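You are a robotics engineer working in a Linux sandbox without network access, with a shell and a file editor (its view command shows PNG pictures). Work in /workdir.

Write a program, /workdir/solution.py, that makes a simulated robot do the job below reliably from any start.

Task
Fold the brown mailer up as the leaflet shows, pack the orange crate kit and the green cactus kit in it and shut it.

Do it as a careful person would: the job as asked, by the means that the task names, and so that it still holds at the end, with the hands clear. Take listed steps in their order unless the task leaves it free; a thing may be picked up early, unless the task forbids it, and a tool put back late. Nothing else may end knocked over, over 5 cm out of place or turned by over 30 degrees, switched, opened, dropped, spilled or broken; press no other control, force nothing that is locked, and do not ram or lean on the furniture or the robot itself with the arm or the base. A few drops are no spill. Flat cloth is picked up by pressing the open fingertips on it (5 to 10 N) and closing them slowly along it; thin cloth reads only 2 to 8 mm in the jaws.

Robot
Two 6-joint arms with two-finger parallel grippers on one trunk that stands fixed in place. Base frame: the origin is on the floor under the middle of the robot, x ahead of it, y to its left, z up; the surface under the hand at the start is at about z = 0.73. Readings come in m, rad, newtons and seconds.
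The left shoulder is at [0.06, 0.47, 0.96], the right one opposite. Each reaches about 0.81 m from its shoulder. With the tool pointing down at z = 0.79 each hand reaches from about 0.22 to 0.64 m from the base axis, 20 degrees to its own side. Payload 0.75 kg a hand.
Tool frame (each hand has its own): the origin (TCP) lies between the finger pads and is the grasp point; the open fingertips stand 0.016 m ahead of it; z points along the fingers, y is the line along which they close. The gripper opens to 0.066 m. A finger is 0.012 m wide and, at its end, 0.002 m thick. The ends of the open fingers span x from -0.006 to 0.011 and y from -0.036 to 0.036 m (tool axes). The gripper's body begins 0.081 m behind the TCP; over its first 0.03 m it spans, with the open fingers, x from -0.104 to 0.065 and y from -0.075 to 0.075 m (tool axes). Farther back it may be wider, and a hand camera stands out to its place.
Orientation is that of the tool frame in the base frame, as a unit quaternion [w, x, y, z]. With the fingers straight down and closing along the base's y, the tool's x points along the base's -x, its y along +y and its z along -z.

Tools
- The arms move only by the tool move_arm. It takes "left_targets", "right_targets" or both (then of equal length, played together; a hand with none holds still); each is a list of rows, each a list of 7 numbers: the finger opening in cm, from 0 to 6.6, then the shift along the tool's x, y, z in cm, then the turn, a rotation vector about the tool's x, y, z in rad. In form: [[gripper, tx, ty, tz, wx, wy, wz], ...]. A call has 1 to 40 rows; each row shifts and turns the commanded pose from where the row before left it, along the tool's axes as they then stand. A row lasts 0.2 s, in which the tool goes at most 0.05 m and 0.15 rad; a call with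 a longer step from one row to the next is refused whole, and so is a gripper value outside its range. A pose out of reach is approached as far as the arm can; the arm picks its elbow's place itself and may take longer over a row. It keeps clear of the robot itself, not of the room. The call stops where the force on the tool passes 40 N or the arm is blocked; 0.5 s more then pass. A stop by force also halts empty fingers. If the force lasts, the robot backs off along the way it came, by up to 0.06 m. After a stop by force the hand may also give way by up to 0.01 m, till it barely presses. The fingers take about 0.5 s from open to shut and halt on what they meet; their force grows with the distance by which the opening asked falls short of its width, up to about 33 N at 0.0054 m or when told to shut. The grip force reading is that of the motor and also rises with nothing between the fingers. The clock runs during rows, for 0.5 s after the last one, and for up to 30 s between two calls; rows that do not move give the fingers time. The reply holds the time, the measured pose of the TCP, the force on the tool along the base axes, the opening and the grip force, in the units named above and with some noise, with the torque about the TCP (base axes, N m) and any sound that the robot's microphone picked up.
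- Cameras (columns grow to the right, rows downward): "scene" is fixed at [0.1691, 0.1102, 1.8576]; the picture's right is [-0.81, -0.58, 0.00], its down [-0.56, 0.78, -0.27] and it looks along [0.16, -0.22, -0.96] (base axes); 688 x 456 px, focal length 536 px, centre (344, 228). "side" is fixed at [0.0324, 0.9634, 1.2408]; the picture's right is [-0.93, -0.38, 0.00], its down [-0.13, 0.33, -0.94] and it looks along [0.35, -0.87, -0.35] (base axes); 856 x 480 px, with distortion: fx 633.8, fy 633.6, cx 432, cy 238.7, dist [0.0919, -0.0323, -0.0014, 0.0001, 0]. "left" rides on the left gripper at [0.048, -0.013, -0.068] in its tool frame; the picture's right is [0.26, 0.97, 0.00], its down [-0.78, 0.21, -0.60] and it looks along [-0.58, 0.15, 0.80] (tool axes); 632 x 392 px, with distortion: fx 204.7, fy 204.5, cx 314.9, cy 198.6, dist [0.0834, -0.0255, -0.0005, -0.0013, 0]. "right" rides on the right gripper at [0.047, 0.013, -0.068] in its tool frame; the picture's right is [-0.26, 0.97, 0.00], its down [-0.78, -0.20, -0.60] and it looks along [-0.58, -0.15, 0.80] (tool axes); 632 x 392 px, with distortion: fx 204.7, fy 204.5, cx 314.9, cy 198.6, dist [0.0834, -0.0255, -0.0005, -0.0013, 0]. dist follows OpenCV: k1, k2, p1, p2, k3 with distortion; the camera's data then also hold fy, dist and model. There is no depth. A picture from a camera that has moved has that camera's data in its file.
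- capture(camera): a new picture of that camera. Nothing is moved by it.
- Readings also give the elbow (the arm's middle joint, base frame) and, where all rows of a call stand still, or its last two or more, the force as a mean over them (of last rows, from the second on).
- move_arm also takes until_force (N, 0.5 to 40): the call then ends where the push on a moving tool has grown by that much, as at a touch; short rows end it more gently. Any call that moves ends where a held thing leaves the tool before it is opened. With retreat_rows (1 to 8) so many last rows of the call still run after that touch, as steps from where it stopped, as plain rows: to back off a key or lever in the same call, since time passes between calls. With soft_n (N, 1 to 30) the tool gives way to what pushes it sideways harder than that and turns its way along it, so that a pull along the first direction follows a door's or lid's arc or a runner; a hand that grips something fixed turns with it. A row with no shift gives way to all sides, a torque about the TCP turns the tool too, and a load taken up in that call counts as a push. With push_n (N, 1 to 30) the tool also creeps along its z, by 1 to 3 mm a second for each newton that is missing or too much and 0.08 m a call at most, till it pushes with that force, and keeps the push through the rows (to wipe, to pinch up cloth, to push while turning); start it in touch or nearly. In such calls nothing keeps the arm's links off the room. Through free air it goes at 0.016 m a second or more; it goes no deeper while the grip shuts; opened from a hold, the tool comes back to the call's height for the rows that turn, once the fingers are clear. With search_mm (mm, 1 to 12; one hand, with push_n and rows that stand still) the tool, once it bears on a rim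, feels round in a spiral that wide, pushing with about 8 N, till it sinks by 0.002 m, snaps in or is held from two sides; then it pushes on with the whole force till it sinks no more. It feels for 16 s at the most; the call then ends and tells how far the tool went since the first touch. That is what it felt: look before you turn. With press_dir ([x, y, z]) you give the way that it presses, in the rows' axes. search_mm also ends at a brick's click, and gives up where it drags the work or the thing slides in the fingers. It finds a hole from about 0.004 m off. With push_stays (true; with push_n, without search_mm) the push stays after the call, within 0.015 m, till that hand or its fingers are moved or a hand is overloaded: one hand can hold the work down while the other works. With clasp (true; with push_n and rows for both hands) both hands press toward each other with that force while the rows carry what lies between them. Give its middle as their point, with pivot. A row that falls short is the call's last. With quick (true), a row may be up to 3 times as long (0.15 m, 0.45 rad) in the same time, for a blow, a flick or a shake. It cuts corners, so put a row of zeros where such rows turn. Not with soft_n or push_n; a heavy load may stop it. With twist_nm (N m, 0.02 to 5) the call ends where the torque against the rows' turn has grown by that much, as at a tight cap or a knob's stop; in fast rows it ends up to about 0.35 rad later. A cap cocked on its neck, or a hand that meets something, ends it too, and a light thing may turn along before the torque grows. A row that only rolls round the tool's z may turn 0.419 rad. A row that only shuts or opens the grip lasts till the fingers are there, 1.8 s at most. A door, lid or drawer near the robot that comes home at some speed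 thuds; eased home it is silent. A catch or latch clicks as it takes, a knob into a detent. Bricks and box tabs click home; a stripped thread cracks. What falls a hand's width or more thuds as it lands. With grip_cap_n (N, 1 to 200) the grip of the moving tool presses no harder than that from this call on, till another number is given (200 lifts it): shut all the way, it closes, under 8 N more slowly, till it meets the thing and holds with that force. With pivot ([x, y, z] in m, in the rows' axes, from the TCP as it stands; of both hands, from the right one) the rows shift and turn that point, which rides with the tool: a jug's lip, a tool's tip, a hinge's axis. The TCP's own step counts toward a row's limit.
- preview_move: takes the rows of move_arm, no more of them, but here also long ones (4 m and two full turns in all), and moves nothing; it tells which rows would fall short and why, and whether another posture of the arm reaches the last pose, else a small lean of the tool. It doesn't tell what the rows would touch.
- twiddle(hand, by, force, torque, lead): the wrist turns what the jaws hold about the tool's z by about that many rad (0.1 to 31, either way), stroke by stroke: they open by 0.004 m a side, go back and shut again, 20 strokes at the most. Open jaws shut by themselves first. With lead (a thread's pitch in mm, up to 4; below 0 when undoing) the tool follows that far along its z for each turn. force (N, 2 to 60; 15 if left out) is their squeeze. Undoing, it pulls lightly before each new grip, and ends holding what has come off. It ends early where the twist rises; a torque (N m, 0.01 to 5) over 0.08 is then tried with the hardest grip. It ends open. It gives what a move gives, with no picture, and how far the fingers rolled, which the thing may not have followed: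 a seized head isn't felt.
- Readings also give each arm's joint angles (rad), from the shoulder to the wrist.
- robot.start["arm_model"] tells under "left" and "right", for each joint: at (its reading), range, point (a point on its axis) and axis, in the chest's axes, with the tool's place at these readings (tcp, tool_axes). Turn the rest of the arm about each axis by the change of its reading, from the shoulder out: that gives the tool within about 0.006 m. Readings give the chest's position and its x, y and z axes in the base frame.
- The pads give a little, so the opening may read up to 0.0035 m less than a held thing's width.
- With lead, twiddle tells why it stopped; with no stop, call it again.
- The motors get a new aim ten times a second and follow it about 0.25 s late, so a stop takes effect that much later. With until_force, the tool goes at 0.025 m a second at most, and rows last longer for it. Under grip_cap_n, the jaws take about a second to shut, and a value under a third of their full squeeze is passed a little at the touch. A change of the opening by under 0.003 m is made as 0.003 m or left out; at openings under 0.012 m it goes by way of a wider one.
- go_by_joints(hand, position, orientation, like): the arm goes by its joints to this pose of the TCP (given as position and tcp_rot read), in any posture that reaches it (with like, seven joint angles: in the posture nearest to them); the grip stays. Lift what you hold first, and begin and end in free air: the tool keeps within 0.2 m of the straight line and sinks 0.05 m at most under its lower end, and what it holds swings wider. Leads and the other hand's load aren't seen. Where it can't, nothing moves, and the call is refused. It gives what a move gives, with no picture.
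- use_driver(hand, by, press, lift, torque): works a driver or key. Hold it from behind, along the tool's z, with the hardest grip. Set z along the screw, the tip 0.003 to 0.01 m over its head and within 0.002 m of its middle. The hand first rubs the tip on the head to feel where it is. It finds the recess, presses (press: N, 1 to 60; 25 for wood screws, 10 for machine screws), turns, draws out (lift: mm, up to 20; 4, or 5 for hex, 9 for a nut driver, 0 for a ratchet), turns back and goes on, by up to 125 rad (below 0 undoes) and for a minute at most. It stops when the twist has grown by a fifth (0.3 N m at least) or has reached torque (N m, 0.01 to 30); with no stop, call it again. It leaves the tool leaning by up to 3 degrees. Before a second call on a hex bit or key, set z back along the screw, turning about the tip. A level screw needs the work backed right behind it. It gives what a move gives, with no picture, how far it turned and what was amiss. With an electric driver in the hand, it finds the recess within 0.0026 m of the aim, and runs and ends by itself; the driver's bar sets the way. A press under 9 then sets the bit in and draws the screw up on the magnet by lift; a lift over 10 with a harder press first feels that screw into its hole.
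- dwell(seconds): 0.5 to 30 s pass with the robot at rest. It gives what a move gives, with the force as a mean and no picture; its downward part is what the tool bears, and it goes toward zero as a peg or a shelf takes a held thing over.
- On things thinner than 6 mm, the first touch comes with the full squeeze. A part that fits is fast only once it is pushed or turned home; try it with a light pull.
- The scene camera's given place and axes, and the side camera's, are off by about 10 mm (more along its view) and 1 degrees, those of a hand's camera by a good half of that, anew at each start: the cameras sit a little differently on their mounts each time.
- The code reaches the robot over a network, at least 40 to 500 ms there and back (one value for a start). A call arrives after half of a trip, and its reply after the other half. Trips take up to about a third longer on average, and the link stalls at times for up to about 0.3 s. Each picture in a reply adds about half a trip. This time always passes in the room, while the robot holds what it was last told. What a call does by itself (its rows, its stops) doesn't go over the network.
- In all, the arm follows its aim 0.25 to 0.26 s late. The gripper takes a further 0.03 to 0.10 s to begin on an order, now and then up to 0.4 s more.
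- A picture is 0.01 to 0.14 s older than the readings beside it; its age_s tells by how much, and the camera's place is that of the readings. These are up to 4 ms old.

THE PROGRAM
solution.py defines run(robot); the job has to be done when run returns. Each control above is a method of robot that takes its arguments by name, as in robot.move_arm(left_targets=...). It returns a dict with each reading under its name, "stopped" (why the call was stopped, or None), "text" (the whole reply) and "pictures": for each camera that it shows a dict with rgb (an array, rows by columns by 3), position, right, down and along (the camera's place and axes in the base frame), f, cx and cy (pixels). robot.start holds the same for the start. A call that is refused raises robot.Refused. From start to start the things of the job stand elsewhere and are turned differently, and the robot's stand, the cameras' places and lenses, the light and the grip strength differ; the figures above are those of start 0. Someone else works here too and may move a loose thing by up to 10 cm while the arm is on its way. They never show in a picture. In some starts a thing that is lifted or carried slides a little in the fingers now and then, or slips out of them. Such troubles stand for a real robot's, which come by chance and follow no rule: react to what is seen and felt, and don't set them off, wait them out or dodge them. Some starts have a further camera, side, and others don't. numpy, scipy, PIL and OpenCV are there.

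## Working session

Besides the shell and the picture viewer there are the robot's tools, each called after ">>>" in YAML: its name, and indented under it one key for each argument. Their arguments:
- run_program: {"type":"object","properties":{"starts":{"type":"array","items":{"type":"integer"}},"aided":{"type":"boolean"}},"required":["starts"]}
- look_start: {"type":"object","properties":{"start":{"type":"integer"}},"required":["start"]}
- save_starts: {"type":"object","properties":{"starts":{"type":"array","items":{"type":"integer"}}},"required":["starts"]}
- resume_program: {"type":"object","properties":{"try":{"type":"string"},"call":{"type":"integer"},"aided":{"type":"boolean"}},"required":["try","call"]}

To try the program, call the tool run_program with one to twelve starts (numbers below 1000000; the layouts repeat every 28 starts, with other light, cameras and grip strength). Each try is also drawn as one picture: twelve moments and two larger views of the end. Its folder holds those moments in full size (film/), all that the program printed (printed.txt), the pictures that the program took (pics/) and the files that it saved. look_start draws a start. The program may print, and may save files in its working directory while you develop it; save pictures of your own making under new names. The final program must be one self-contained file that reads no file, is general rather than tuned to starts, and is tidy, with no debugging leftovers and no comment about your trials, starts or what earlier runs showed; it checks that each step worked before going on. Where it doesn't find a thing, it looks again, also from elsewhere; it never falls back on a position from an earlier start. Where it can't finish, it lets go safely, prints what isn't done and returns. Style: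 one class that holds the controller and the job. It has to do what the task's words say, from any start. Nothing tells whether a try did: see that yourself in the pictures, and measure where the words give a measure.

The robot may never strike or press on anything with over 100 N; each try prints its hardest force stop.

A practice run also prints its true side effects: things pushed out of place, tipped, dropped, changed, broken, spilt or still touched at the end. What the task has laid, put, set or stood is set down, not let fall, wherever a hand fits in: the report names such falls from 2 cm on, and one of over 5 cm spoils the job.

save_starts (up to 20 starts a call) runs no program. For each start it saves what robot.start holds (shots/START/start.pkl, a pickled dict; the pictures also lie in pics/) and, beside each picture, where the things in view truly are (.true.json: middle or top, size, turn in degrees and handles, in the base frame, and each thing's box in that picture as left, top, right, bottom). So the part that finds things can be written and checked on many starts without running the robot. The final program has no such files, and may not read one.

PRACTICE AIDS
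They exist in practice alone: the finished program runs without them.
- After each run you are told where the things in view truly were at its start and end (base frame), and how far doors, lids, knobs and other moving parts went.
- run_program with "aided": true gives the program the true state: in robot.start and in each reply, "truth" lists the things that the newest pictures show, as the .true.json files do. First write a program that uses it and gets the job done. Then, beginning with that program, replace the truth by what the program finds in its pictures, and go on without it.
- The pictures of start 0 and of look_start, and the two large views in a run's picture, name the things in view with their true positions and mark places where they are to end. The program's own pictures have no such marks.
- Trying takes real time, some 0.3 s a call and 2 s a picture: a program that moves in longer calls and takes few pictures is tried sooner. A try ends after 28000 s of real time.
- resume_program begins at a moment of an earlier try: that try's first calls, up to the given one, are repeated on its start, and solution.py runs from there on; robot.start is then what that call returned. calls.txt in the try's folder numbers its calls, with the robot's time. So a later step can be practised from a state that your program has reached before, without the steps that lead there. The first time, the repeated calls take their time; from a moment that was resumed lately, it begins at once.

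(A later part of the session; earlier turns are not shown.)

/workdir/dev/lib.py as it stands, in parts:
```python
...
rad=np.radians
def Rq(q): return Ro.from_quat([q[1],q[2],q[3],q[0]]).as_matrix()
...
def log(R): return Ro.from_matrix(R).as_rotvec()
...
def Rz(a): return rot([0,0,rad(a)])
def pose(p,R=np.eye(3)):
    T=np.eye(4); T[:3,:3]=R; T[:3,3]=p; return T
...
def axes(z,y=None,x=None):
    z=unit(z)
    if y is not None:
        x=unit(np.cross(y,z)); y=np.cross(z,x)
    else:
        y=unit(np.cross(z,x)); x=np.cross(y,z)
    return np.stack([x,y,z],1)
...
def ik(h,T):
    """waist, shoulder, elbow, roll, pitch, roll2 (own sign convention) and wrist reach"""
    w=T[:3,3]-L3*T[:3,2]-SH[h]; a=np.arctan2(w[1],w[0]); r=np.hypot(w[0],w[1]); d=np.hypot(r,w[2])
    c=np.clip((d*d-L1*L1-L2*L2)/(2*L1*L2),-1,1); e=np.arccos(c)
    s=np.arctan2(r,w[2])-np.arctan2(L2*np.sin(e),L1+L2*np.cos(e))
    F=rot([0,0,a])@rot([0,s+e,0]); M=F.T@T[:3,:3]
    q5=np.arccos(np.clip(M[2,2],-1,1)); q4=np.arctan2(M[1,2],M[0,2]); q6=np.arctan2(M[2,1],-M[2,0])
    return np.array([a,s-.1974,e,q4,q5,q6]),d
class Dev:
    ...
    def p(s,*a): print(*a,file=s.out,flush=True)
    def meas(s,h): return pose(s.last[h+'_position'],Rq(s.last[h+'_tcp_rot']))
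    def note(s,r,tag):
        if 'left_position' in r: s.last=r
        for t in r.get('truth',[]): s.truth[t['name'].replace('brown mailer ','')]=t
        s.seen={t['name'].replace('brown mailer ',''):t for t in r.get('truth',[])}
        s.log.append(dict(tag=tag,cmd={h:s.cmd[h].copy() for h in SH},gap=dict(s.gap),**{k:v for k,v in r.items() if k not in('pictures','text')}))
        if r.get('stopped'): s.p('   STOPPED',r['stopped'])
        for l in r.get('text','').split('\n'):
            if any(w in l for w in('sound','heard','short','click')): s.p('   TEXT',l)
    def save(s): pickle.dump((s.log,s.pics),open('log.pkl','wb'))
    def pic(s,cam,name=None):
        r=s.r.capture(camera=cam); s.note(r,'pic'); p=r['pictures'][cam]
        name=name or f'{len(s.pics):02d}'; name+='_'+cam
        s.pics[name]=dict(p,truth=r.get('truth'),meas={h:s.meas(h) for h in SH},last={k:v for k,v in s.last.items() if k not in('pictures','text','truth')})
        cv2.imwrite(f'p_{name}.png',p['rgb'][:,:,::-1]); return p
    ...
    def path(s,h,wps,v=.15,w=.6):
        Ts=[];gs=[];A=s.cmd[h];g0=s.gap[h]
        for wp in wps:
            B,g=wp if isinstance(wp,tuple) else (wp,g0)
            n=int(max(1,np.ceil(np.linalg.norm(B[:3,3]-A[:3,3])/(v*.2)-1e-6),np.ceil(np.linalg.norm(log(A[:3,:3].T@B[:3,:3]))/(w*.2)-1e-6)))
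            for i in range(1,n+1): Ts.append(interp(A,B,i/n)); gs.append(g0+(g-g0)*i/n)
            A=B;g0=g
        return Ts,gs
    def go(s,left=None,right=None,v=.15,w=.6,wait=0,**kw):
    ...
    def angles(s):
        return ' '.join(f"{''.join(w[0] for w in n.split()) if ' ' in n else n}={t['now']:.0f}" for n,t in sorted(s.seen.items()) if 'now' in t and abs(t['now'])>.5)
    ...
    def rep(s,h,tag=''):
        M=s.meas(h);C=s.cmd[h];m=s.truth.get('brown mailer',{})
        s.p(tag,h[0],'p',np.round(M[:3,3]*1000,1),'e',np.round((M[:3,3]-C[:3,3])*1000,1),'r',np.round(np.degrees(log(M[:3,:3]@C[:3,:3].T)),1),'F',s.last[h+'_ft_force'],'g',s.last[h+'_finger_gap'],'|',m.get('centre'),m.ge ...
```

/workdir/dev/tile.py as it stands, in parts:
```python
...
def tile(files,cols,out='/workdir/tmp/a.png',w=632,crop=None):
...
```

View /workdir/tmp/a.png

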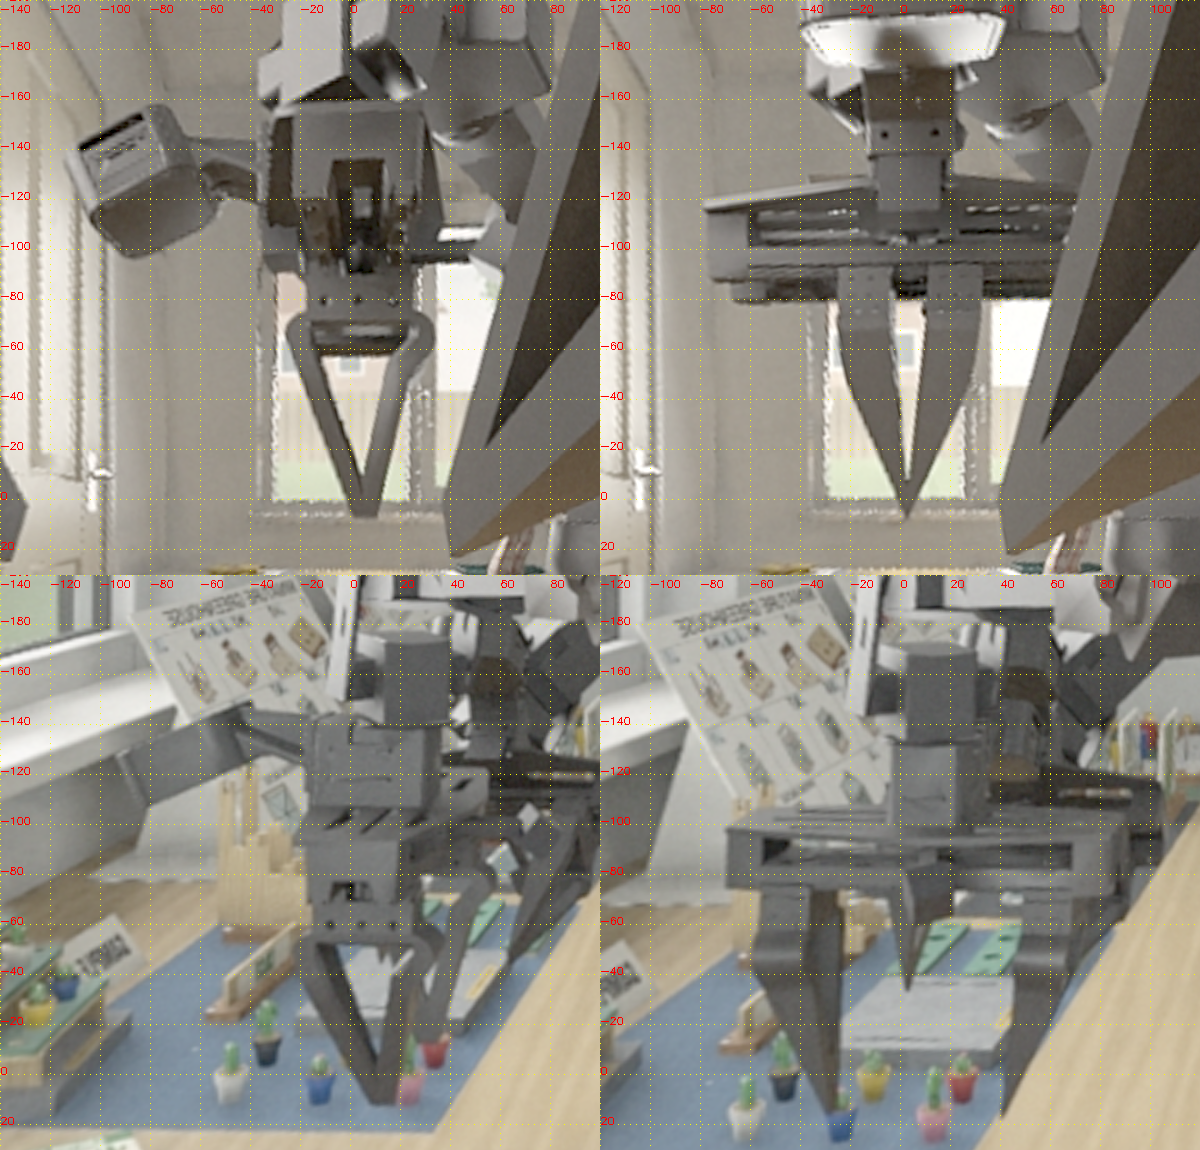

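```bash
cd /workdir
cat > tmp/j.py <<'E'
import sys; sys.path.insert(0,'/workdir/dev')
from lib import *
L,P=pickle.load(open('runs/004_start6/log.pkl','rb'))
h='right'; prev=None
for l in L[:34]:
    if h+'_position' not in l: continue
    q=np.array(l[h+'_joint angles'])[[0,1,3,4,5,6]]
    M=pose(l[h+'_position'],Rq(l[h+'_tcp_rot']))
    a,_=ik(h,M); b,_=ik(h,l['cmd'][h])
    if prev is None: print(q,a); prev=b
    print(np.round((b-prev)*1000).astype(int),np.round((a-b)*1000).astype(int),np.round((q-a)*1000).astype(int),l[h+'_ft_force']); prev=b
print(L[3]['left_joint angles'],ik('left',pose(L[3]['left_position'],Rq(L[3]['left_tcp_rot']))))
E
python3 tmp/j.py
```

```text
[0.953 0.503 1.033 0.    1.628 0.944] [ 0.953   0.5012  0.8352 -0.0007  1.6294  0.947 ]
[0 0 0 0 0 0] [0 0 0 0 0 0] [  0   2 198   1  -1  -3] [-0.4, 0.6, -0.6]
[  19  172  -43    1 -150   25] [  2 -10   8  -1   4  -4] [ -1   2 196   1   1   0] [-6.0, -10.6, -1.2]
[0 0 0 0 0 0] [ 2 -9  6 -1  4 -4] [ -1   1 197   1   0   0] [-6.3, -9.9, 0.1]
[0 0 0 0 0 0] [ 3 -6  0 -1  7 -3] [ -1   1 196   1   0   0] [-7.3, -11.8, -2.0]
[    0     0     0     0     0 -1571] [ 3 -4  0 -4  3 10] [ -1   1 196   1   2  -2] [-5.6, -8.9, -0.7]
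[0 0 0 0 0 0] [ 2 -2 -3 -2  3  1] [ -1  -1 199  -1  -1  -2] [-3.9, -5.6, -0.8]
[0 0 0 0 0 0] [ 2 -2 -2 -2  3  1] [ -1   1 197  -1  -1  -2] [-3.3, -4.4, 0.8]
[ 126  156  232    0 -389 1697] [ -3  -4 -12  -4   6  -2] [ -1   2 194   1   1  -1] [0.8, 0.9, 2.2]
[  0  37   2   0 -39   0] [ -4  -4 -13  -4  11  -2] [  1   3 196   1   2  -1] [-2.9, -6.6, 2.4]
[ 0  6  0  0 -6  0] [ -3  -4 -13  -4  11  -1] [  0   1 197   1   1  -2] [-2.5, -7.1, 3.2]
[ 0  6  0  0 -6  0] [ -3  -4 -13  -4  11  -1] [  0   1 195   1   1  -2] [-1.5, -4.6, 3.4]
[ 0  6  0  0 -6  0] [ -2  -8 -11  -5   6   0] [  0   1 198   2  -1  -3] [1.2, -0.4, 2.9]
[ 0  6  0  0 -5  0] [ -2  -9 -10  -5   6   0] [  0   0 198   2  -1  -3] [0.5, 0.7, 3.4]
[ 0  6 -1  0 -5  0] [ -3 -10  -8  -3   5  -2] [  1   2 196   0  -1  -1] [0.0, -0.9, 4.3]
[ 0  6 -1  0 -5  0] [ -3 -11  -6  -2   7  -2] [  1   2 195  -1   0   0] [-3.5, -8.5, 5.8]
[ 0  6 -1  0 -5  0] [ -3 -15  -9  -2  14  -2] [  1   2 196  -1   1   0] [-6.3, -12.5, 10.7]
[ 0  6 -1  0 -5  0] [ -4 -21  -8  -2  19  -3] [  1   2 196  -1   1   0] [-6.7, -12.1, 11.7]
[ 0  6 -1  0 -5  0] [ -3 -27  -8  -3  22  -2] [  1   1 196   0   1  -1] [-5.1, -10.9, 15.1]
[ 0  6 -1  0 -5  0] [ -3 -31 -11  -3  25  -2] [  0   1 196   0   0  -1] [-5.4, -10.3, 19.8]
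[ 0  6 -1  0 -5  0] [ -3 -37 -10  -4  27  -1] [  0   2 196   1  -1  -2] [-7.2, -13.8, 23.0]
[ 0  6 -1  0 -5  0] [ -3 -42 -12  -4  29  -1] [  0   2 197   1   1  -2] [-7.7, -14.2, 24.8]
[0 0 0 0 0 0] [ -3 -41 -14  -4  30  -1] [  0   2 196   1   0  -2] [-7.5, -14.3, 24.1]Traceback (most recent call last):
  File "/workdir/tmp/j.py", line 12, in <module>
    print(L[3]['left_joint angles'],ik('left',pose(L[3]['left_position'],Rq(L[3]['left_tcp_rot']))))
          ~~~~^^^^^^^^^^^^^^^^^^^^^
KeyError: 'left_joint angles'
```

```bash
cd /workdir; cat >> dev/lib.py <<'E'
def tipT(p,R,side=0,gap=0.):
    """TCP pose that puts a fingertip (side=+-1, 0: middle) at p"""
    return pose(np.array(p)-R@np.array([.002,side*gap/2,.016]),R)
def mm(*a): return np.array(a,float)/1000
def _reach(s,left=None,right=None,n=3,tol=.001,**kw):
    G={h:(x if isinstance(x,tuple) else (x,s.gap[h])) for h,x in(('left',left),('right',right)) if x is not None}
    s.go(**G,wait=1,**kw)
    for i in range(n):
        U={}
        for h,(T,g) in G.items():
            e=T[:3,3]-s.meas(h)[:3,3]
            if np.linalg.norm(e)>tol:
                C=s.cmd[h].copy(); C[:3,3]+=e; U[h]=C
        if not U: break
        s.go(**U,wait=1)
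Dev.reach=_reach
E
cat > solution.py <<'E'
import sys; sys.path.insert(0,'/workdir/dev')
from lib import *
def run(robot):
    d=Dev(robot)
    M=pose([.299,.006,.73],Rz(-81.6))
    RL=axes([.5,0,-.866],x=[0,-1,0])
    RL=axes([.55,0,-.83],y=[0,1,0])
    el=rad(35)
    RR=axes([-np.cos(el),0,-np.sin(el)],x=[0,-1,0])
    side=-1 if RR[2,1]>0 else 1
    d.p(side,ik('right',M@tipT(mm(235,0,20),RR,side,.066)),ik('left',M@tipT(mm(-50,0,20),RL)))
    t=lambda x,z,g=.066:(M@tipT(mm(x,0,z),RR,side,g),g)
    d.go(left=(M@tipT(mm(-60,0,100),RL),0),right=t(240,100))
    d.reach(left=(M@tipT(mm(-60,0,10),RL),0),right=t(240,10))
    d.rep('left');d.rep('right')
    d.go(left=pose([0,0,-.02])@d.cmd['left'],right=pose([0,0,-.014])@d.cmd['right'],v=.03,wait=2)
    d.rep('left');d.rep('right')
    d.pic('side');d.pic('right')
    u=M[:3,0]
    for i in range(8):
        d.go(right=pose(-u*.007)@d.cmd['right'],v=.03,wait=1);d.rep('right')
    d.pic('side');d.pic('right')
    for a in range(10,100,10):
        d.go(right=t(88+110*np.cos(rad(a)),110*np.sin(rad(a))),v=.05,wait=1);d.rep('right',a)
        if a in(30,60,90): d.pic('side')
    d.go(right=t(200,130),v=.05,wait=1);d.rep('right',a)
    d.go(right=t(280,130),v=.05,wait=1);d.rep('right',a)
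    d.pic('side')
    for i in range(3):
        d.note(robot.dwell(seconds=4),'dwell');d.rep('right',a)
    d.save()
E
```

```text
(no output)
```

>>> run_program:
  starts: [6]
  aided: true

```text
start 6: the program ran to its end; ended at 50 s after 36 calls; force stops 0; side effects: mailer is still touched; picture: runs/005_start6/film.png
truly, at the start (base frame, m): brown mailer middle [0.299, 0.006, 0.731], turned -82.0 degrees; orange crate kit middle [0.54, 0.188, 0.738], turned 99.0 degrees; brown mailer inside top [0.303, 0.007, 0.733], turned -82.0 degrees; green cactus kit middle [0.645, 0.242, 0.739], turned -36.0 degrees; pink-potted cactus middle [0.48, 0.365, 0.753], turned -81.0 degrees; brown mailer right outer wall middle [0.317, -0.112, 0.731], turned to -0.0 degrees (shut 90.0, open 0.0); brown mailer right back ear middle [0.401, -0.089, 0.731], turned to 0.0 degrees (shut 90.0, open 0.0); brown mailer right wall top middle [0.322, -0.147, 0.731], turned to 0.0 degrees (shut 90.0, open 0.0); red-potted cactus middle [0.48, 0.425, 0.745], turned -90.0 degrees; brown mailer back wall middle [0.386, 0.02, 0.731], turned to -0.0 degrees (shut 90.0, open 0.0); brown mailer right inner wall middle [0.327, -0.181, 0.731], turned to 0.0 degrees (shut 90.0, open 0.0); blue-potted cactus middle [0.54, 0.365, 0.745], turned -63.0 degrees; brown mailer right front ear middle [0.23, -0.115, 0.731], turned to -0.0 degrees (shut 90.0, open 0.0); brown mailer right lid wing middle [0.487, -0.067, 0.731], turned to 0.0 degrees (shut 90.0, open 0.0); yellow-potted cactus middle [0.54, 0.425, 0.747], turned -72.0 degrees; brown mailer front wall middle [0.212, -0.006, 0.731], turned to 0.0 degrees (shut 90.0, open 0.0)
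truly, at the end (base frame, m): brown mailer middle [0.305, 0.003, 0.731], turned -80.0 degrees; orange crate kit middle [0.54, 0.188, 0.738], turned 99.0 degrees; brown mailer inside top [0.309, 0.004, 0.733], turned -80.0 degrees; green cactus kit middle [0.645, 0.242, 0.739], turned -36.0 degrees; brown mailer left outer wall middle [0.283, 0.121, 0.732], turned to 0.0 degrees (shut 90.0, open 0.0); brown mailer left wall top middle [0.277, 0.156, 0.732], turned to -0.0 degrees (shut 90.0, open 0.0); brown mailer left back ear middle [0.37, 0.127, 0.732], turned to 0.0 degrees (shut 90.0, open 0.0); brown mailer left front ear middle [0.2, 0.096, 0.732], turned to 0.0 degrees (shut 90.0, open 0.0); brown mailer front wall middle [0.218, -0.012, 0.732], turned to 0.1 degrees (shut 90.0, open 0.0); brown mailer back wall middle [0.391, 0.019, 0.732], turned to 0.1 degrees (shut 90.0, open 0.0); brown mailer left inner wall middle [0.271, 0.189, 0.732], turned to -0.0 degrees (shut 90.0, open 0.0); brown mailer right inner wall middle [0.338, -0.181, 0.742], turned to 18.9 degrees (shut 90.0, open 0.0); brown mailer left lid wing middle [0.459, 0.133, 0.732], turned to 0.0 degrees (shut 90.0, open 0.0); brown mailer right outer wall middle [0.326, -0.115, 0.732], turned to 0.2 degrees (shut 90.0, open 0.0); brown mailer lid middle [0.476, 0.034, 0.732], turned to -0.1 degrees (shut 90.0, open 0.0); brown mailer right back ear middle [0.41, -0.09, 0.732], turned to 0.0 degrees (shut 90.0, open 0.0)
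truly, parts that move: brown mailer right outer wall turns from 90 (shut) to 0 (open) degrees: -0 at the start, -0.1 to 0.5 on the way, 0.2 at the end; brown mailer right back ear turns from 90 (shut) to 0 (open) degrees: 0 at the start, 0 to 0 on the way, 0 at the end; brown mailer right wall top turns from 90 (shut) to 0 (open) degrees: 0 at the start, -0.6 to 10.6 on the way, -0.6 at the end; brown mailer back wall turns from 90 (shut) to 0 (open) degrees: -0 at the start, -0 to 0.1 on the way, 0.1 at the end; brown mailer right inner wall turns from 90 (shut) to 0 (open) degrees: 0 at the start, 0 to 25.5 on the way, 18.9 at the end; brown mailer right front ear turns from 90 (shut) to 0 (open) degrees: -0 at the start, -0 to -0 on the way, -0 at the end; brown mailer right lid wing turns from 90 (shut) to 0 (open) degrees: 0 at the start, 0 to 0 on the way, 0 at the end; brown mailer front wall turns from 90 (shut) to 0 (open) degrees: 0 at the start, 0 to 0.1 on the way, 0.1 at the end
```

```bash
cd /workdir; cut -c1-190 $(ls -d runs/* | tail -1)/log.txt; python3 dev/tile.py - '*side' 3 500 100,130,600,480
```

```text
-1 (array([ 0.2858,  0.5561,  2.0421,  1.4632,  0.9544, -1.1465]), np.float64(0.31656058054117014)) (array([-0.9473,  0.5478,  1.8337, -1.4547,  0.2581,  1.8575]), np.float64(0.3685405597461
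 l p [289.4  72.4 752.8] e [8.  2.7 0.2] r [ 0.4 -0.7  0. ] F [1.3, -0.6, -2.6] g 0.0 | [0.299, 0.006, 0.731] -82.0 0 
 r p [ 335.9 -226.   774.8] e [3.8 6.7 4.2] r [ 0.9 -0.5  0.5] F [2.6, 1.7, 1.9] g 0.066 | [0.299, 0.006, 0.731] -82.0 0 
 l p [291.8  66.4 751. ] e [10.4 -3.3 18.4] r [-1.5 -1.3  0.4] F [-7.6, 12.7, 25.5] g 0.0 | [0.301, 0.001, 0.731] -81.0 0 
 r p [ 333.6 -227.1  766.2] e [1.5 5.6 9.6] r [ 1.5 -0.4  0.3] F [-3.9, -3.9, 12.7] g 0.0648 | [0.301, 0.001, 0.731] -81.0 0 
 r p [ 334.9 -226.3  766. ] e [ 3.9 -0.5  9.4] r [ 1.6 -0.2 -0.3] F [-4.0, -10.0, 15.4] g 0.0645 | [0.301, 0.001, 0.731] -81.0 0 
 r p [ 336.7 -224.2  766. ] e [ 6.7 -5.4  9.4] r [ 1.6 -0.2 -1.2] F [-7.3, -14.1, 18.3] g 0.0642 | [0.302, 0.001, 0.731] -81.0 0 
 r p [ 338.9 -219.8  765.9] e [ 9.9 -7.9  9.3] r [ 1.7 -0.3 -1.8] F [-4.8, -16.2, 20.1] g 0.0642 | [0.302, 0.0, 0.731] -81.0 0 
 r p [ 345.9 -215.9  766.2] e [ 17.9 -10.9   9.6] r [ 1.5 -1.  -2.8] F [-1.5, -15.8, 16.2] g 0.0648 | [0.302, 0.0, 0.731] -81.0 0 
 r p [ 351.5 -214.8  766.5] e [ 24.6 -16.7   9.9] r [ 1.3 -1.6 -3.7] F [-1.2, -20.1, 17.7] g 0.0651 | [0.302, 0.0, 0.731] -81.0 0 
 r p [ 355.3 -214.6  766.4] e [ 29.4 -23.5   9.8] r [ 1.2 -1.6 -5. ] F [-0.1, -24.9, 19.0] g 0.0651 | [0.302, 0.001, 0.731] -81.0 0 
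 r p [ 360.3 -212.5  766.5] e [ 35.4 -28.3   9.9] r [ 1. -2. -6.] F [0.9, -28.6, 19.6] g 0.0654 | [0.303, 0.002, 0.731] -81.0 0 
 r p [ 365.6 -208.8  766.4] e [ 41.7 -31.5   9.8] r [ 0.8 -2.4 -6.7] F [1.1, -30.6, 19.7] g 0.066 | [0.304, 0.005, 0.731] -79.0 0 
10 r p [ 354.9 -207.1  777.9] e [ 26.1 -24.9  -7.4] r [-0.9 -0.5 -4.6] F [8.3, -18.8, -4.6] g 0.066 | [0.304, 0.005, 0.731] -79.0 0 riw=5 rwt=4
20 r p [ 352.8 -196.1  805. ] e [ 24.7 -18.8   1.2] r [ 0.1 -0.8 -4.1] F [6.3, -17.7, 5.5] g 0.066 | [0.304, 0.005, 0.731] -79.0 0 riw=26 rwt=11
30 r p [ 329.8 -165.3  822.7] e [2.9 3.9 1.5] r [ 0.6 -0.6  0.2] F [2.2, 1.8, -1.6] g 0.066 | [0.304, 0.005, 0.731] -80.0 0 riw=19 rwt=-1
40 r p [ 324.3 -157.3  832.2] e [-1.   1.1 -4.7] r [0.3 0.5 0.1] F [1.4, -0.4, -7.0] g 0.066 | [0.304, 0.005, 0.731] -80.0 0 riw=19 rwt=-1
50 r p [ 321.3 -144.1  845. ] e [-2.   0.9 -5.5] r [0.1 0.6 0.1] F [0.1, -1.6, -6.5] g 0.066 | [0.304, 0.005, 0.731] -80.0 0 riw=19 rwt=-1
60 r p [ 320.1 -129.6  855.8] e [-0.9 -0.2 -5.7] r [0.1 0.6 0.1] F [-0.1, -1.2, -6.5] g 0.066 | [0.304, 0.005, 0.731] -80.0 0 riw=19 rwt=-1
70 r p [ 317.2 -113.2  863.5] e [-1.3 -1.  -6.1] r [-0.1  0.6  0.1] F [1.2, -0.3, -6.2] g 0.066 | [0.304, 0.005, 0.731] -80.0 0 riw=19 rwt=-1
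80 r p [314.5 -95.6 869.5] e [-1.3 -1.7 -5. ] r [-0.2  0.4  0.3] F [-1.2, -1.4, -4.2] g 0.066 | [0.304, 0.004, 0.731] -80.0 0 riw=19 rwt=-1
90 r p [313.1 -75.5 878.6] e [ 0.1 -0.5  2.4] r [ 0.4 -0.4  0.3] F [-5.0, -5.4, 3.0] g 0.066 | [0.304, 0.004, 0.731] -80.0 0 riw=19 rwt=-1
90 r p [ 329.8 -182.   895. ] e [ 0.5  3.8 -1.2] r [0.6 0.4 0.2] F [6.2, 3.6, -5.4] g 0.066 | [0.304, 0.004, 0.731] -80.0 0 riw=19 rwt=-1
90 r p [ 341.6 -261.2  895.9] e [ 0.6  3.7 -0.3] r [0.8 0.4 0.2] F [6.3, 2.5, -4.1] g 0.066 | [0.304, 0.004, 0.731] -80.0 0 riw=19
90 r p [ 341.1 -261.5  896. ] e [ 0.1  3.4 -0.2] r [0.8 0.4 0.2] F [5.2, 1.2, -2.9] g 0.066 | [0.304, 0.004, 0.731] -80.0 0 riw=19
90 r p [ 340.8 -261.7  896.3] e [-0.2  3.2  0.1] r [0.8 0.4 0.2] F [4.5, 2.4, -3.3] g 0.066 | [0.305, 0.003, 0.731] -80.0 0 riw=19
90 r p [ 340.6 -261.9  896.4] e [-0.4  3.   0.2] r [0.8 0.4 0.2] F [3.0, 1.2, -2.7] g 0.066 | [0.305, 0.003, 0.731] -80.0 0 riw=19
```

View /workdir/tmp/a.png

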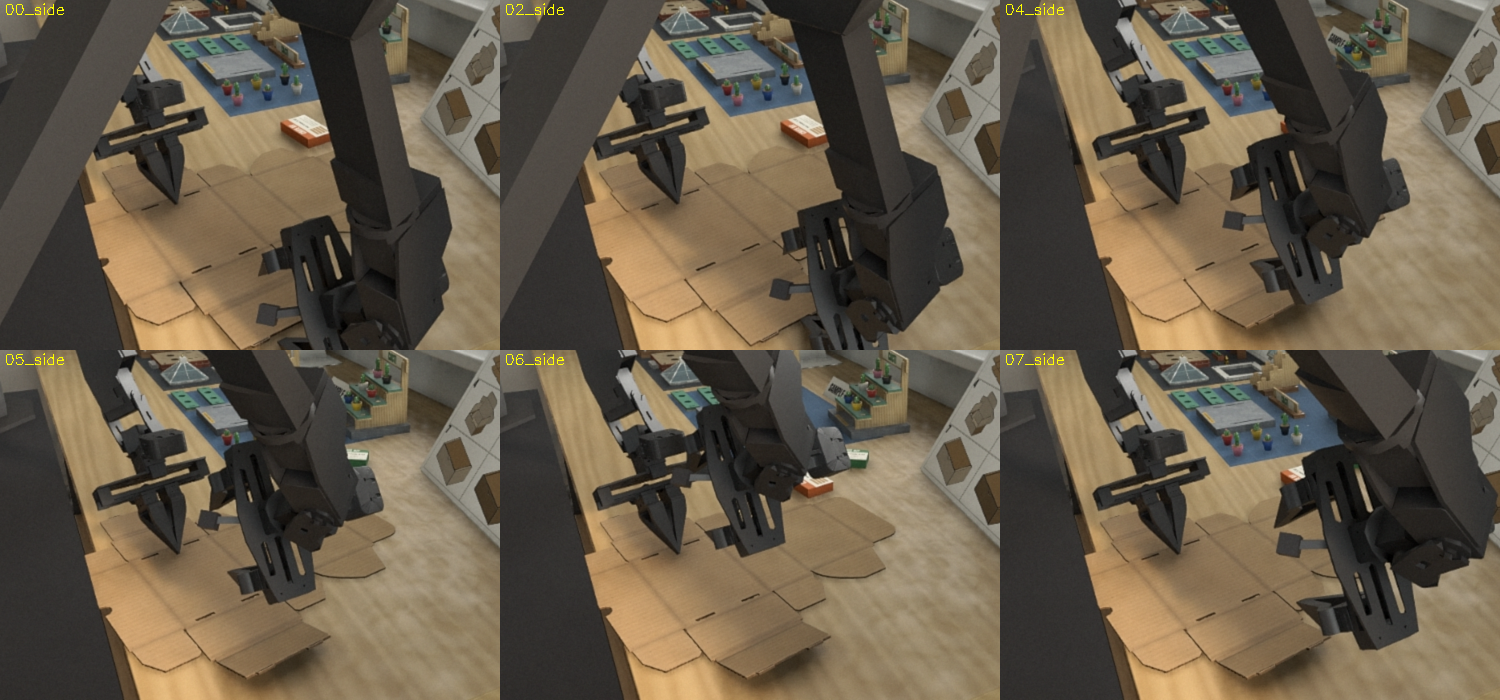

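```bash
cd /workdir; cat >> dev/lib.py <<'E'
def resumed(robot,run):
    import glob
    L=pickle.load(open(glob.glob(f'/workdir/runs/{run:03d}_*')[0]+'/log.pkl','rb'))[0]
    L=[l for l in L if 'clock' in l]; l=min(L,key=lambda l:abs(l['clock']-robot.start['clock']))
    return Dev(robot,(l['cmd'],l['gap']))
def _q(s,tag=''):
    m=s.truth.get('brown mailer',{}); s.p(tag,'|',m.get('centre'),m.get('yaw'),m.get('tilt'),s.angles())
Dev.q=_q
E
cat > solution.py <<'E'
import sys; sys.path.insert(0,'/workdir/dev')
from lib import *
def run(robot):
    d=resumed(robot,5)
    M=pose([.305,.003,.73],Rz(-80))
    def t(x,z,el=35,g=.066):
        el=rad(el); RR=axes([-np.cos(el),0,-np.sin(el)],x=[0,-1,0])
        return (M@tipT(mm(x,0,z),RR,-1,g),g)
    d.go(right=t(240,30)); d.reach(right=t(235,4)); d.rep('right')
    d.pic('right')
    for x in range(225,130,-15):
        d.go(right=t(x,0),v=.05,wait=1); d.rep('right',x)
    d.pic('side')
    for a in (20,40,60,75,90,105,120,135):
        d.go(right=[t(88+50*np.cos(rad(b)),50*np.sin(rad(b))) for b in range(0,a+1,5)],v=.05,wait=1);d.q(f'push {a}')
        if a in(60,90,135): d.pic('side')
        d.go(right=[t(88+50*np.cos(rad(b)),50*np.sin(rad(b))) for b in range(a,-1,-10)]+[t(140,5)],v=.1,wait=2);d.q('   rel')
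    d.pic('side')
    for i in range(3):
        d.note(robot.dwell(seconds=10),'dwell');d.q()
    d.save()
E
```

```text
(no output)
```

>>> resume_program:
  try: "005_start6"
  call: 36
  aided: true

```text
start 6: the program ran to its end; ended at 153 s after 37 calls; force stops 0; side effects: mailer is still touched; mailer right inner is still touched; picture: runs/006_start6/film.png
truly, at the start (base frame, m): brown mailer middle [0.299, 0.006, 0.731], turned -82.0 degrees; orange crate kit middle [0.54, 0.188, 0.738], turned 99.0 degrees; brown mailer inside top [0.303, 0.007, 0.733], turned -82.0 degrees; green cactus kit middle [0.645, 0.242, 0.739], turned -36.0 degrees; pink-potted cactus middle [0.48, 0.365, 0.753], turned -81.0 degrees; brown mailer right outer wall middle [0.317, -0.112, 0.731], turned to -0.0 degrees (shut 90.0, open 0.0); brown mailer right back ear middle [0.401, -0.089, 0.731], turned to 0.0 degrees (shut 90.0, open 0.0); brown mailer right wall top middle [0.322, -0.147, 0.731], turned to 0.0 degrees (shut 90.0, open 0.0); red-potted cactus middle [0.48, 0.425, 0.745], turned -90.0 degrees; brown mailer back wall middle [0.386, 0.02, 0.731], turned to -0.0 degrees (shut 90.0, open 0.0); brown mailer right inner wall middle [0.327, -0.181, 0.731], turned to 0.0 degrees (shut 90.0, open 0.0); blue-potted cactus middle [0.54, 0.365, 0.745], turned -63.0 degrees; brown mailer right front ear middle [0.23, -0.115, 0.731], turned to -0.0 degrees (shut 90.0, open 0.0); brown mailer right lid wing middle [0.487, -0.067, 0.731], turned to 0.0 degrees (shut 90.0, open 0.0); yellow-potted cactus middle [0.54, 0.425, 0.747], turned -72.0 degrees; brown mailer front wall middle [0.212, -0.006, 0.731], turned to 0.0 degrees (shut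 90.0, open 0.0)
truly, at the end (base frame, m): brown mailer middle [0.305, 0.001, 0.731], turned -80.0 degrees; orange crate kit middle [0.54, 0.188, 0.738], turned 99.0 degrees; brown mailer inside top [0.309, 0.002, 0.733], turned -80.0 degrees; green cactus kit middle [0.645, 0.242, 0.739], turned -36.0 degrees; brown mailer right wall top middle [0.327, -0.117, 0.79], turned to -0.8 degrees (shut 90.0, open 0.0); brown mailer right outer wall middle [0.324, -0.101, 0.76], turned to 62.1 degrees (shut 90.0, open 0.0); brown mailer right inner wall middle [0.33, -0.135, 0.819], turned to -3.5 degrees (shut 90.0, open 0.0); brown mailer left outer wall middle [0.284, 0.119, 0.732], turned to 0.1 degrees (shut 90.0, open 0.0); brown mailer left wall top middle [0.278, 0.153, 0.732], turned to -0.0 degrees (shut 90.0, open 0.0); brown mailer right front ear middle [0.24, -0.123, 0.732], turned to -0.0 degrees (shut 90.0, open 0.0); brown mailer left back ear middle [0.371, 0.124, 0.732], turned to 0.1 degrees (shut 90.0, open 0.0); brown mailer left front ear middle [0.201, 0.094, 0.732], turned to 0.1 degrees (shut 90.0, open 0.0); brown mailer right back ear middle [0.41, -0.092, 0.732], turned to -0.0 degrees (shut 90.0, open 0.0); brown mailer front wall middle [0.219, -0.015, 0.732], turned to 0.1 degrees (shut 90.0, open 0.0); brown mailer back wall middle [0.392, 0.016, 0.732], turned to 0.0 degrees (shut 90.0, open 0.0); brown mailer left inner wall middle [0.272, 0.187, 0.732], turned to -0.0 degrees (shut 90.0, open 0.0)
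truly, parts that move: brown mailer right outer wall turns from 90 (shut) to 0 (open) degrees: -0 at the start, -0.1 to 137.2 on the way, 62.1 at the end; brown mailer right back ear turns from 90 (shut) to 0 (open) degrees: 0 at the start, 0 to 0 on the way, -0 at the end; brown mailer right wall top turns from 90 (shut) to 0 (open) degrees: 0 at the start, -12 to 10.6 on the way, -0.8 at the end; brown mailer back wall turns from 90 (shut) to 0 (open) degrees: -0 at the start, -0 to 0.1 on the way, 0 at the end; brown mailer right inner wall turns from 90 (shut) to 0 (open) degrees: 0 at the start, -27.1 to 27.3 on the way, -3.5 at the end; brown mailer right front ear turns from 90 (shut) to 0 (open) degrees: -0 at the start, -0 to -0 on the way, -0 at the end; brown mailer right lid wing turns from 90 (shut) to 0 (open) degrees: 0 at the start, 0 to 0 on the way, 0 at the end; brown mailer front wall turns from 90 (shut) to 0 (open) degrees: 0 at the start, 0 to 0.1 on the way, 0.1 at the end
```

```bash
cd /workdir; cut -c1-190 $(ls -d runs/* | tail -1)/log.txt; python3 dev/tile.py - '*' 3 500 100,130,600,480
```

```text
 r p [ 346.8 -222.9  769.1] e [-0.7  5.6  3. ] r [ 0.8 -0.2  0.1] F [-5.7, 0.5, 3.7] g 0.066 | [0.305, 0.003, 0.731] -80.0 0 riw=19 rwt=-1
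225 r p [ 346.1 -209.4  769.5] e [1.1 3.1 3.3] r [ 1.  -0.5 -0.2] F [-3.1, -2.3, 4.6] g 0.066 | [0.305, 0.003, 0.731] -80.0 0 riw=19 rwt=-1
210 r p [ 342.5 -195.3  769.8] e [0.1 2.4 3.6] r [ 0.8 -0.3  0. ] F [-4.4, -2.2, 4.2] g 0.066 | [0.305, 0.003, 0.731] -80.0 0 riw=19 rwt=-1
195 r p [ 340.3 -181.5  769.6] e [0.5 1.5 3.4] r [ 0.8 -0.3 -0.1] F [-4.4, -3.4, 4.3] g 0.066 | [0.305, 0.003, 0.731] -80.0 0 riw=19
180 r p [ 337.4 -166.5  770.3] e [0.2 1.7 4.1] r [ 0.8 -0.3 -0.1] F [-3.7, -3.7, 5.2] g 0.066 | [0.305, 0.003, 0.731] -80.0 0 riw=21 row=2 rwt=2
165 r p [ 335.4 -153.7  769.1] e [ 0.8 -0.3  2.9] r [ 0.7 -0.4 -0.3] F [-4.1, -4.8, 4.6] g 0.066 | [0.305, 0.003, 0.731] -80.0 0 riw=22 row=4 rwt=2
150 r p [ 333.6 -140.5  769.1] e [ 1.6 -1.9  2.9] r [ 0.3 -0.2 -0. ] F [-4.5, -4.3, 4.0] g 0.066 | [0.305, 0.003, 0.731] -80.0 0 riw=20 row=8 rwt=1
135 r p [ 333.  -127.   770.1] e [ 3.6 -3.1  3.9] r [ 0.3 -0.3 -0.2] F [-4.4, -6.3, 3.8] g 0.066 | [0.305, 0.003, 0.731] -80.0 0 riw=20 row=15 rwt=1
push 20 | [0.305, 0.003, 0.731] -80.0 0 riw=20 row=23 rwt=1
   rel | [0.305, 0.002, 0.731] -80.0 0 riw=22 row=18 rwt=2
push 40 | [0.305, 0.002, 0.732] -80.0 0 riw=21 row=36 rwt=1
   rel | [0.305, 0.002, 0.731] -80.0 0 riw=25 row=17 rwt=3
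push 60 | [0.305, 0.002, 0.731] -80.0 0 riw=21 row=54 rwt=1
   rel | [0.305, 0.002, 0.731] -80.0 0 riw=27 row=19 rwt=3
push 75 | [0.305, 0.002, 0.731] -80.0 0 riw=16 row=74 rwt=-1
   rel | [0.305, 0.002, 0.731] -80.0 0 riw=24 row=25 rwt=2
push 90 | [0.305, 0.002, 0.731] -80.0 0 row=91 rwt=-7
   rel | [0.305, 0.002, 0.731] -80.0 0 riw=23 row=32 rwt=4
push 105 | [0.305, 0.002, 0.731] -80.0 0 riw=-9 row=109 rwt=-6
   rel | [0.305, 0.002, 0.731] -80.0 0 riw=1 row=53 rwt=-1
push 120 | [0.305, 0.001, 0.731] -80.0 0 riw=-20 row=123 rwt=-9
   rel | [0.305, 0.001, 0.731] -80.0 0 riw=-3 row=62 rwt=-1
push 135 | [0.305, 0.001, 0.731] -80.0 0 riw=-27 row=137 rwt=-12
   rel | [0.305, 0.001, 0.731] -80.0 0 riw=-4 row=63 rwt=-1
 | [0.305, 0.001, 0.731] -80.0 0 riw=-4 row=63 rwt=-1
 | [0.305, 0.001, 0.731] -80.0 0 riw=-4 row=62 rwt=-1
 | [0.305, 0.001, 0.731] -80.0 0 riw=-4 row=62 rwt=-1
```

View /workdir/tmp/a.png

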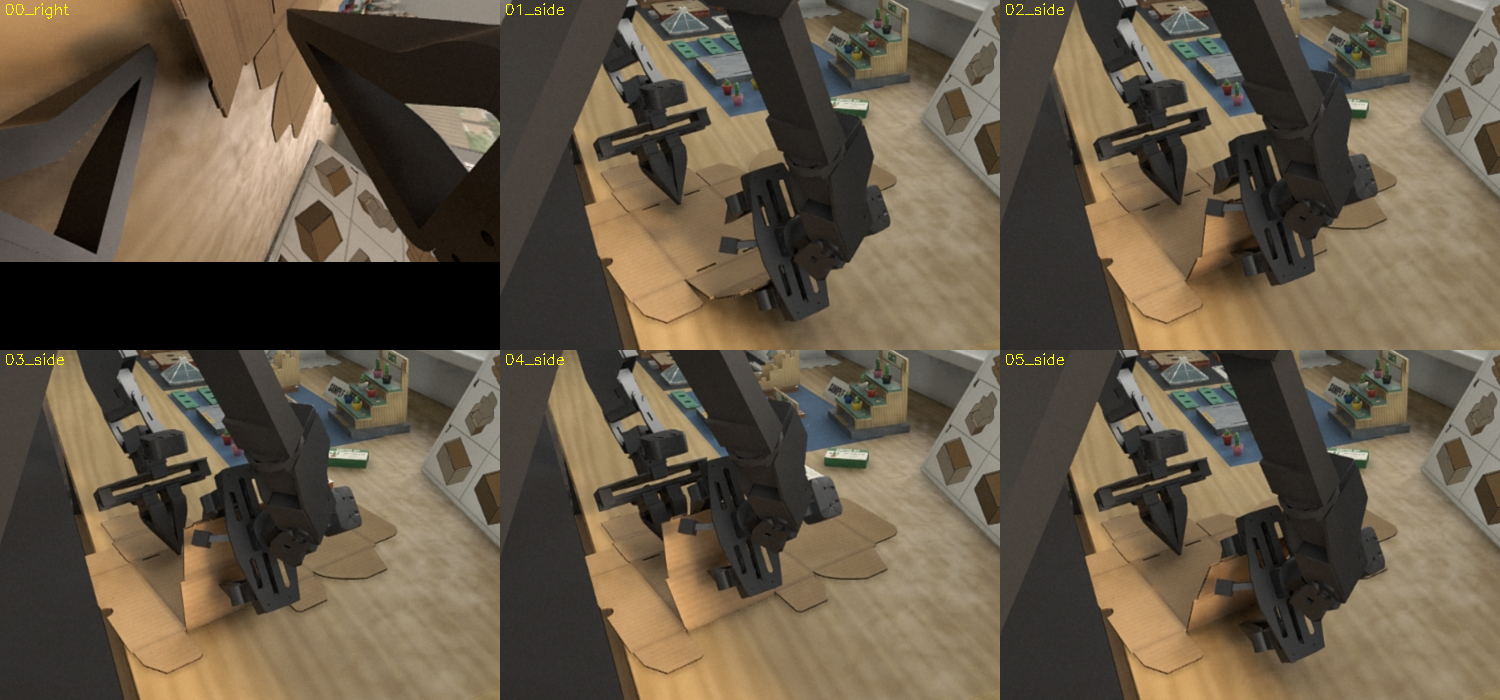

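```bash
cd /workdir; cat > solution.py <<'E'
import sys; sys.path.insert(0,'/workdir/dev')
from lib import *
def run(robot):
    d=resumed(robot,6)
    M=pose([.305,.001,.73],Rz(-80))
    def t(x,z,el=35,g=.066):
        el=rad(el); RR=axes([-np.cos(el),0,-np.sin(el)],x=[0,-1,0])
        return (M@tipT(mm(x,0,z),RR,-1,g),g)
    d.go(right=[t(150,50),t(175,100),t(260,140)]); d.q('out')
    d.go(right=[t(260,100,30,0),t(200,45,30,0)]);d.q('ready')
    RL=axes([.8,0,-.6],y=[0,1,0])
    d.go(left=pose([0,0,.03])@d.cmd['left'])
    d.go(left=M@tipT(mm(-75,0,20),RL))
    d.go(left=M@tipT(mm(-75,0,-8),RL),v=.03);d.rep('left')
    for a in (70,80,90,100,110,120,135,150,165):
        d.go(right=[t(88+45*np.cos(rad(b)),45*np.sin(rad(b)),max(30,b-70),0) for b in range(50,a+1,5)],v=.05,wait=1);d.q(f'push {a}')
        if a in(90,120,165): d.pic('side')
        d.go(right=[t(88+45*np.cos(rad(b)),45*np.sin(rad(b)),max(30,b-70),0) for b in range(a,49,-10)]+[t(170,45,30,0)],v=.1,wait=2);d.q('   rel')
    d.pic('side')
    for i in range(2):
        d.note(robot.dwell(seconds=15),'dwell');d.q()
    d.save()
E
```

```text
(no output)
```

>>> resume_program:
  try: "006_start6"
  call: 70
  aided: true

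```text
start 6: the program ran to its end; ended at 233 s after 29 calls; force stops 1, the hardest at 40 N; side effects: mailer is still touched; picture: runs/007_start6/film.png
truly, at the start (base frame, m): brown mailer middle [0.299, 0.006, 0.731], turned -82.0 degrees; orange crate kit middle [0.54, 0.188, 0.738], turned 99.0 degrees; brown mailer inside top [0.303, 0.007, 0.733], turned -82.0 degrees; green cactus kit middle [0.645, 0.242, 0.739], turned -36.0 degrees; pink-potted cactus middle [0.48, 0.365, 0.753], turned -81.0 degrees; brown mailer right outer wall middle [0.317, -0.112, 0.731], turned to -0.0 degrees (shut 90.0, open 0.0); brown mailer right back ear middle [0.401, -0.089, 0.731], turned to 0.0 degrees (shut 90.0, open 0.0); brown mailer right wall top middle [0.322, -0.147, 0.731], turned to 0.0 degrees (shut 90.0, open 0.0); red-potted cactus middle [0.48, 0.425, 0.745], turned -90.0 degrees; brown mailer back wall middle [0.386, 0.02, 0.731], turned to -0.0 degrees (shut 90.0, open 0.0); brown mailer right inner wall middle [0.327, -0.181, 0.731], turned to 0.0 degrees (shut 90.0, open 0.0); blue-potted cactus middle [0.54, 0.365, 0.745], turned -63.0 degrees; brown mailer right front ear middle [0.23, -0.115, 0.731], turned to -0.0 degrees (shut 90.0, open 0.0); brown mailer right lid wing middle [0.487, -0.067, 0.731], turned to 0.0 degrees (shut 90.0, open 0.0); yellow-potted cactus middle [0.54, 0.425, 0.747], turned -72.0 degrees; brown mailer front wall middle [0.212, -0.006, 0.731], turned to 0.0 degrees (shut 90.0, open 0.0)
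truly, at the end (base frame, m): brown mailer middle [0.31, 0.01, 0.731], turned -79.0 degrees; orange crate kit middle [0.54, 0.188, 0.738], turned 99.0 degrees; brown mailer inside top [0.313, 0.011, 0.733], turned -79.0 degrees; green cactus kit middle [0.645, 0.242, 0.739], turned -36.0 degrees; brown mailer left outer wall middle [0.286, 0.128, 0.732], turned to 0.1 degrees (shut 90.0, open 0.0); brown mailer left wall top middle [0.28, 0.162, 0.732], turned to -0.1 degrees (shut 90.0, open 0.0); brown mailer right wall top middle [0.328, -0.085, 0.798], turned to -0.3 degrees (shut 90.0, open 0.0); brown mailer left back ear middle [0.373, 0.135, 0.732], turned to 0.1 degrees (shut 90.0, open 0.0); brown mailer right outer wall middle [0.327, -0.08, 0.763], turned to 82.7 degrees (shut 90.0, open 0.0); brown mailer right inner wall middle [0.329, -0.09, 0.831], turned to -1.8 degrees (shut 90.0, open 0.0); brown mailer left front ear middle [0.203, 0.101, 0.732], turned to 0.7 degrees (shut 90.0, open 0.0); brown mailer back wall middle [0.396, 0.027, 0.731], turned to -0.0 degrees (shut 90.0, open 0.0); brown mailer right front ear middle [0.246, -0.114, 0.732], turned to 0.3 degrees (shut 90.0, open 0.0); brown mailer left inner wall middle [0.273, 0.196, 0.732], turned to -0.1 degrees (shut 90.0, open 0.0); brown mailer front wall middle [0.224, -0.007, 0.732], turned to 0.0 degrees (shut 90.0, open 0.0); brown mailer right back ear middle [0.416, -0.081, 0.732], turned to 0.4 degrees (shut 90.0, open 0.0)
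truly, parts that move: brown mailer right outer wall turns from 90 (shut) to 0 (open) degrees: -0 at the start, -0 to 142 on the way, 82.7 at the end; brown mailer right back ear turns from 90 (shut) to 0 (open) degrees: 0 at the start, 0 to 0.4 on the way, 0.4 at the end; brown mailer right wall top turns from 90 (shut) to 0 (open) degrees: 0 at the start, -12 to 3.7 on the way, -0.3 at the end; brown mailer back wall turns from 90 (shut) to 0 (open) degrees: -0 at the start, -0 to 0.1 on the way, -0 at the end; brown mailer right inner wall turns from 90 (shut) to 0 (open) degrees: 0 at the start, -27.1 to 27.3 on the way, -1.8 at the end; brown mailer right front ear turns from 90 (shut) to 0 (open) degrees: -0 at the start, -0 to 0.3 on the way, 0.3 at the end; brown mailer right lid wing turns from 90 (shut) to 0 (open) degrees: 0 at the start, 0 to 0 on the way, 0 at the end; brown mailer front wall turns from 90 (shut) to 0 (open) degrees: 0 at the start, 0 to 0.2 on the way, 0 at the end
```

```bash
cd /workdir; cut -c1-190 $(ls -d runs/* | tail -1)/log.txt; python3 dev/tile.py - '*' 4 400 100,130,600,480
```

```text
out | [0.305, 0.001, 0.731] -80.0 0 riw=-4 row=63 rwt=-1
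ready | [0.305, 0.001, 0.731] -80.0 0 riw=-4 row=63 rwt=-1
 l p [302.6  82.9 751.5] e [12.6 -3.4 18.3] r [-2.  -1.6  0.9] F [-4.9, 11.2, 25.1] g 0.0 | [0.306, -0.001, 0.731] -79.0 0 riw=-3 row=63 rwt=-1
push 70 | [0.306, -0.001, 0.731] -79.0 0 riw=-3 row=84 rwt=-1
   rel | [0.306, -0.002, 0.731] -79.0 0 riw=-3 row=71 rwt=-1
push 80 | [0.306, -0.002, 0.731] -79.0 0 riw=-3 row=92 rwt=-1
   rel | [0.306, -0.002, 0.731] -79.0 0 riw=-3 row=71 rwt=-1
push 90 | [0.306, -0.002, 0.731] -79.0 0 riw=-3 row=103 rwt=-1
   rel | [0.306, -0.002, 0.731] -79.0 0 riw=-3 row=71 rwt=-1
push 100 | [0.306, -0.002, 0.731] -79.0 0 riw=-3 row=112 rwt=-1
   rel | [0.306, -0.003, 0.731] -79.0 0 riw=-3 row=71 rwt=-1
push 110 | [0.306, -0.003, 0.731] -79.0 0 riw=-3 row=123 rwt=-1
   rel | [0.306, -0.003, 0.731] -79.0 0 riw=-3 row=71 rwt=-1
push 120 | [0.306, -0.003, 0.731] -79.0 0 riw=-3 row=133 rwt=-1
   rel | [0.306, -0.003, 0.731] -78.0 0 riw=-2 row=73 rwt=-1
push 135 | [0.306, -0.003, 0.731] -78.0 0 riw=-2 row=140 rwt=-1
   rel | [0.306, -0.003, 0.731] -78.0 0 riw=-2 row=78
push 150 | [0.307, -0.004, 0.731] -78.0 0 riw=-2 row=142
   rel | [0.307, -0.004, 0.731] -78.0 0 riw=-2 row=81
   STOPPED stopped in row 30 (right hand): the force on the tool passed its limit at 40 N (the readings are from after the stop); the commanded pose is now the measured one
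push 165 | [0.308, -0.003, 0.731] -78.0 0 riw=-2 row=141
   rel | [0.31, 0.01, 0.731] -79.0 0 lfe=1 riw=-2 row=83
 | [0.31, 0.01, 0.731] -79.0 0 lfe=1 riw=-2 row=83
 | [0.31, 0.01, 0.731] -79.0 0 lfe=1 riw=-2 row=83
```

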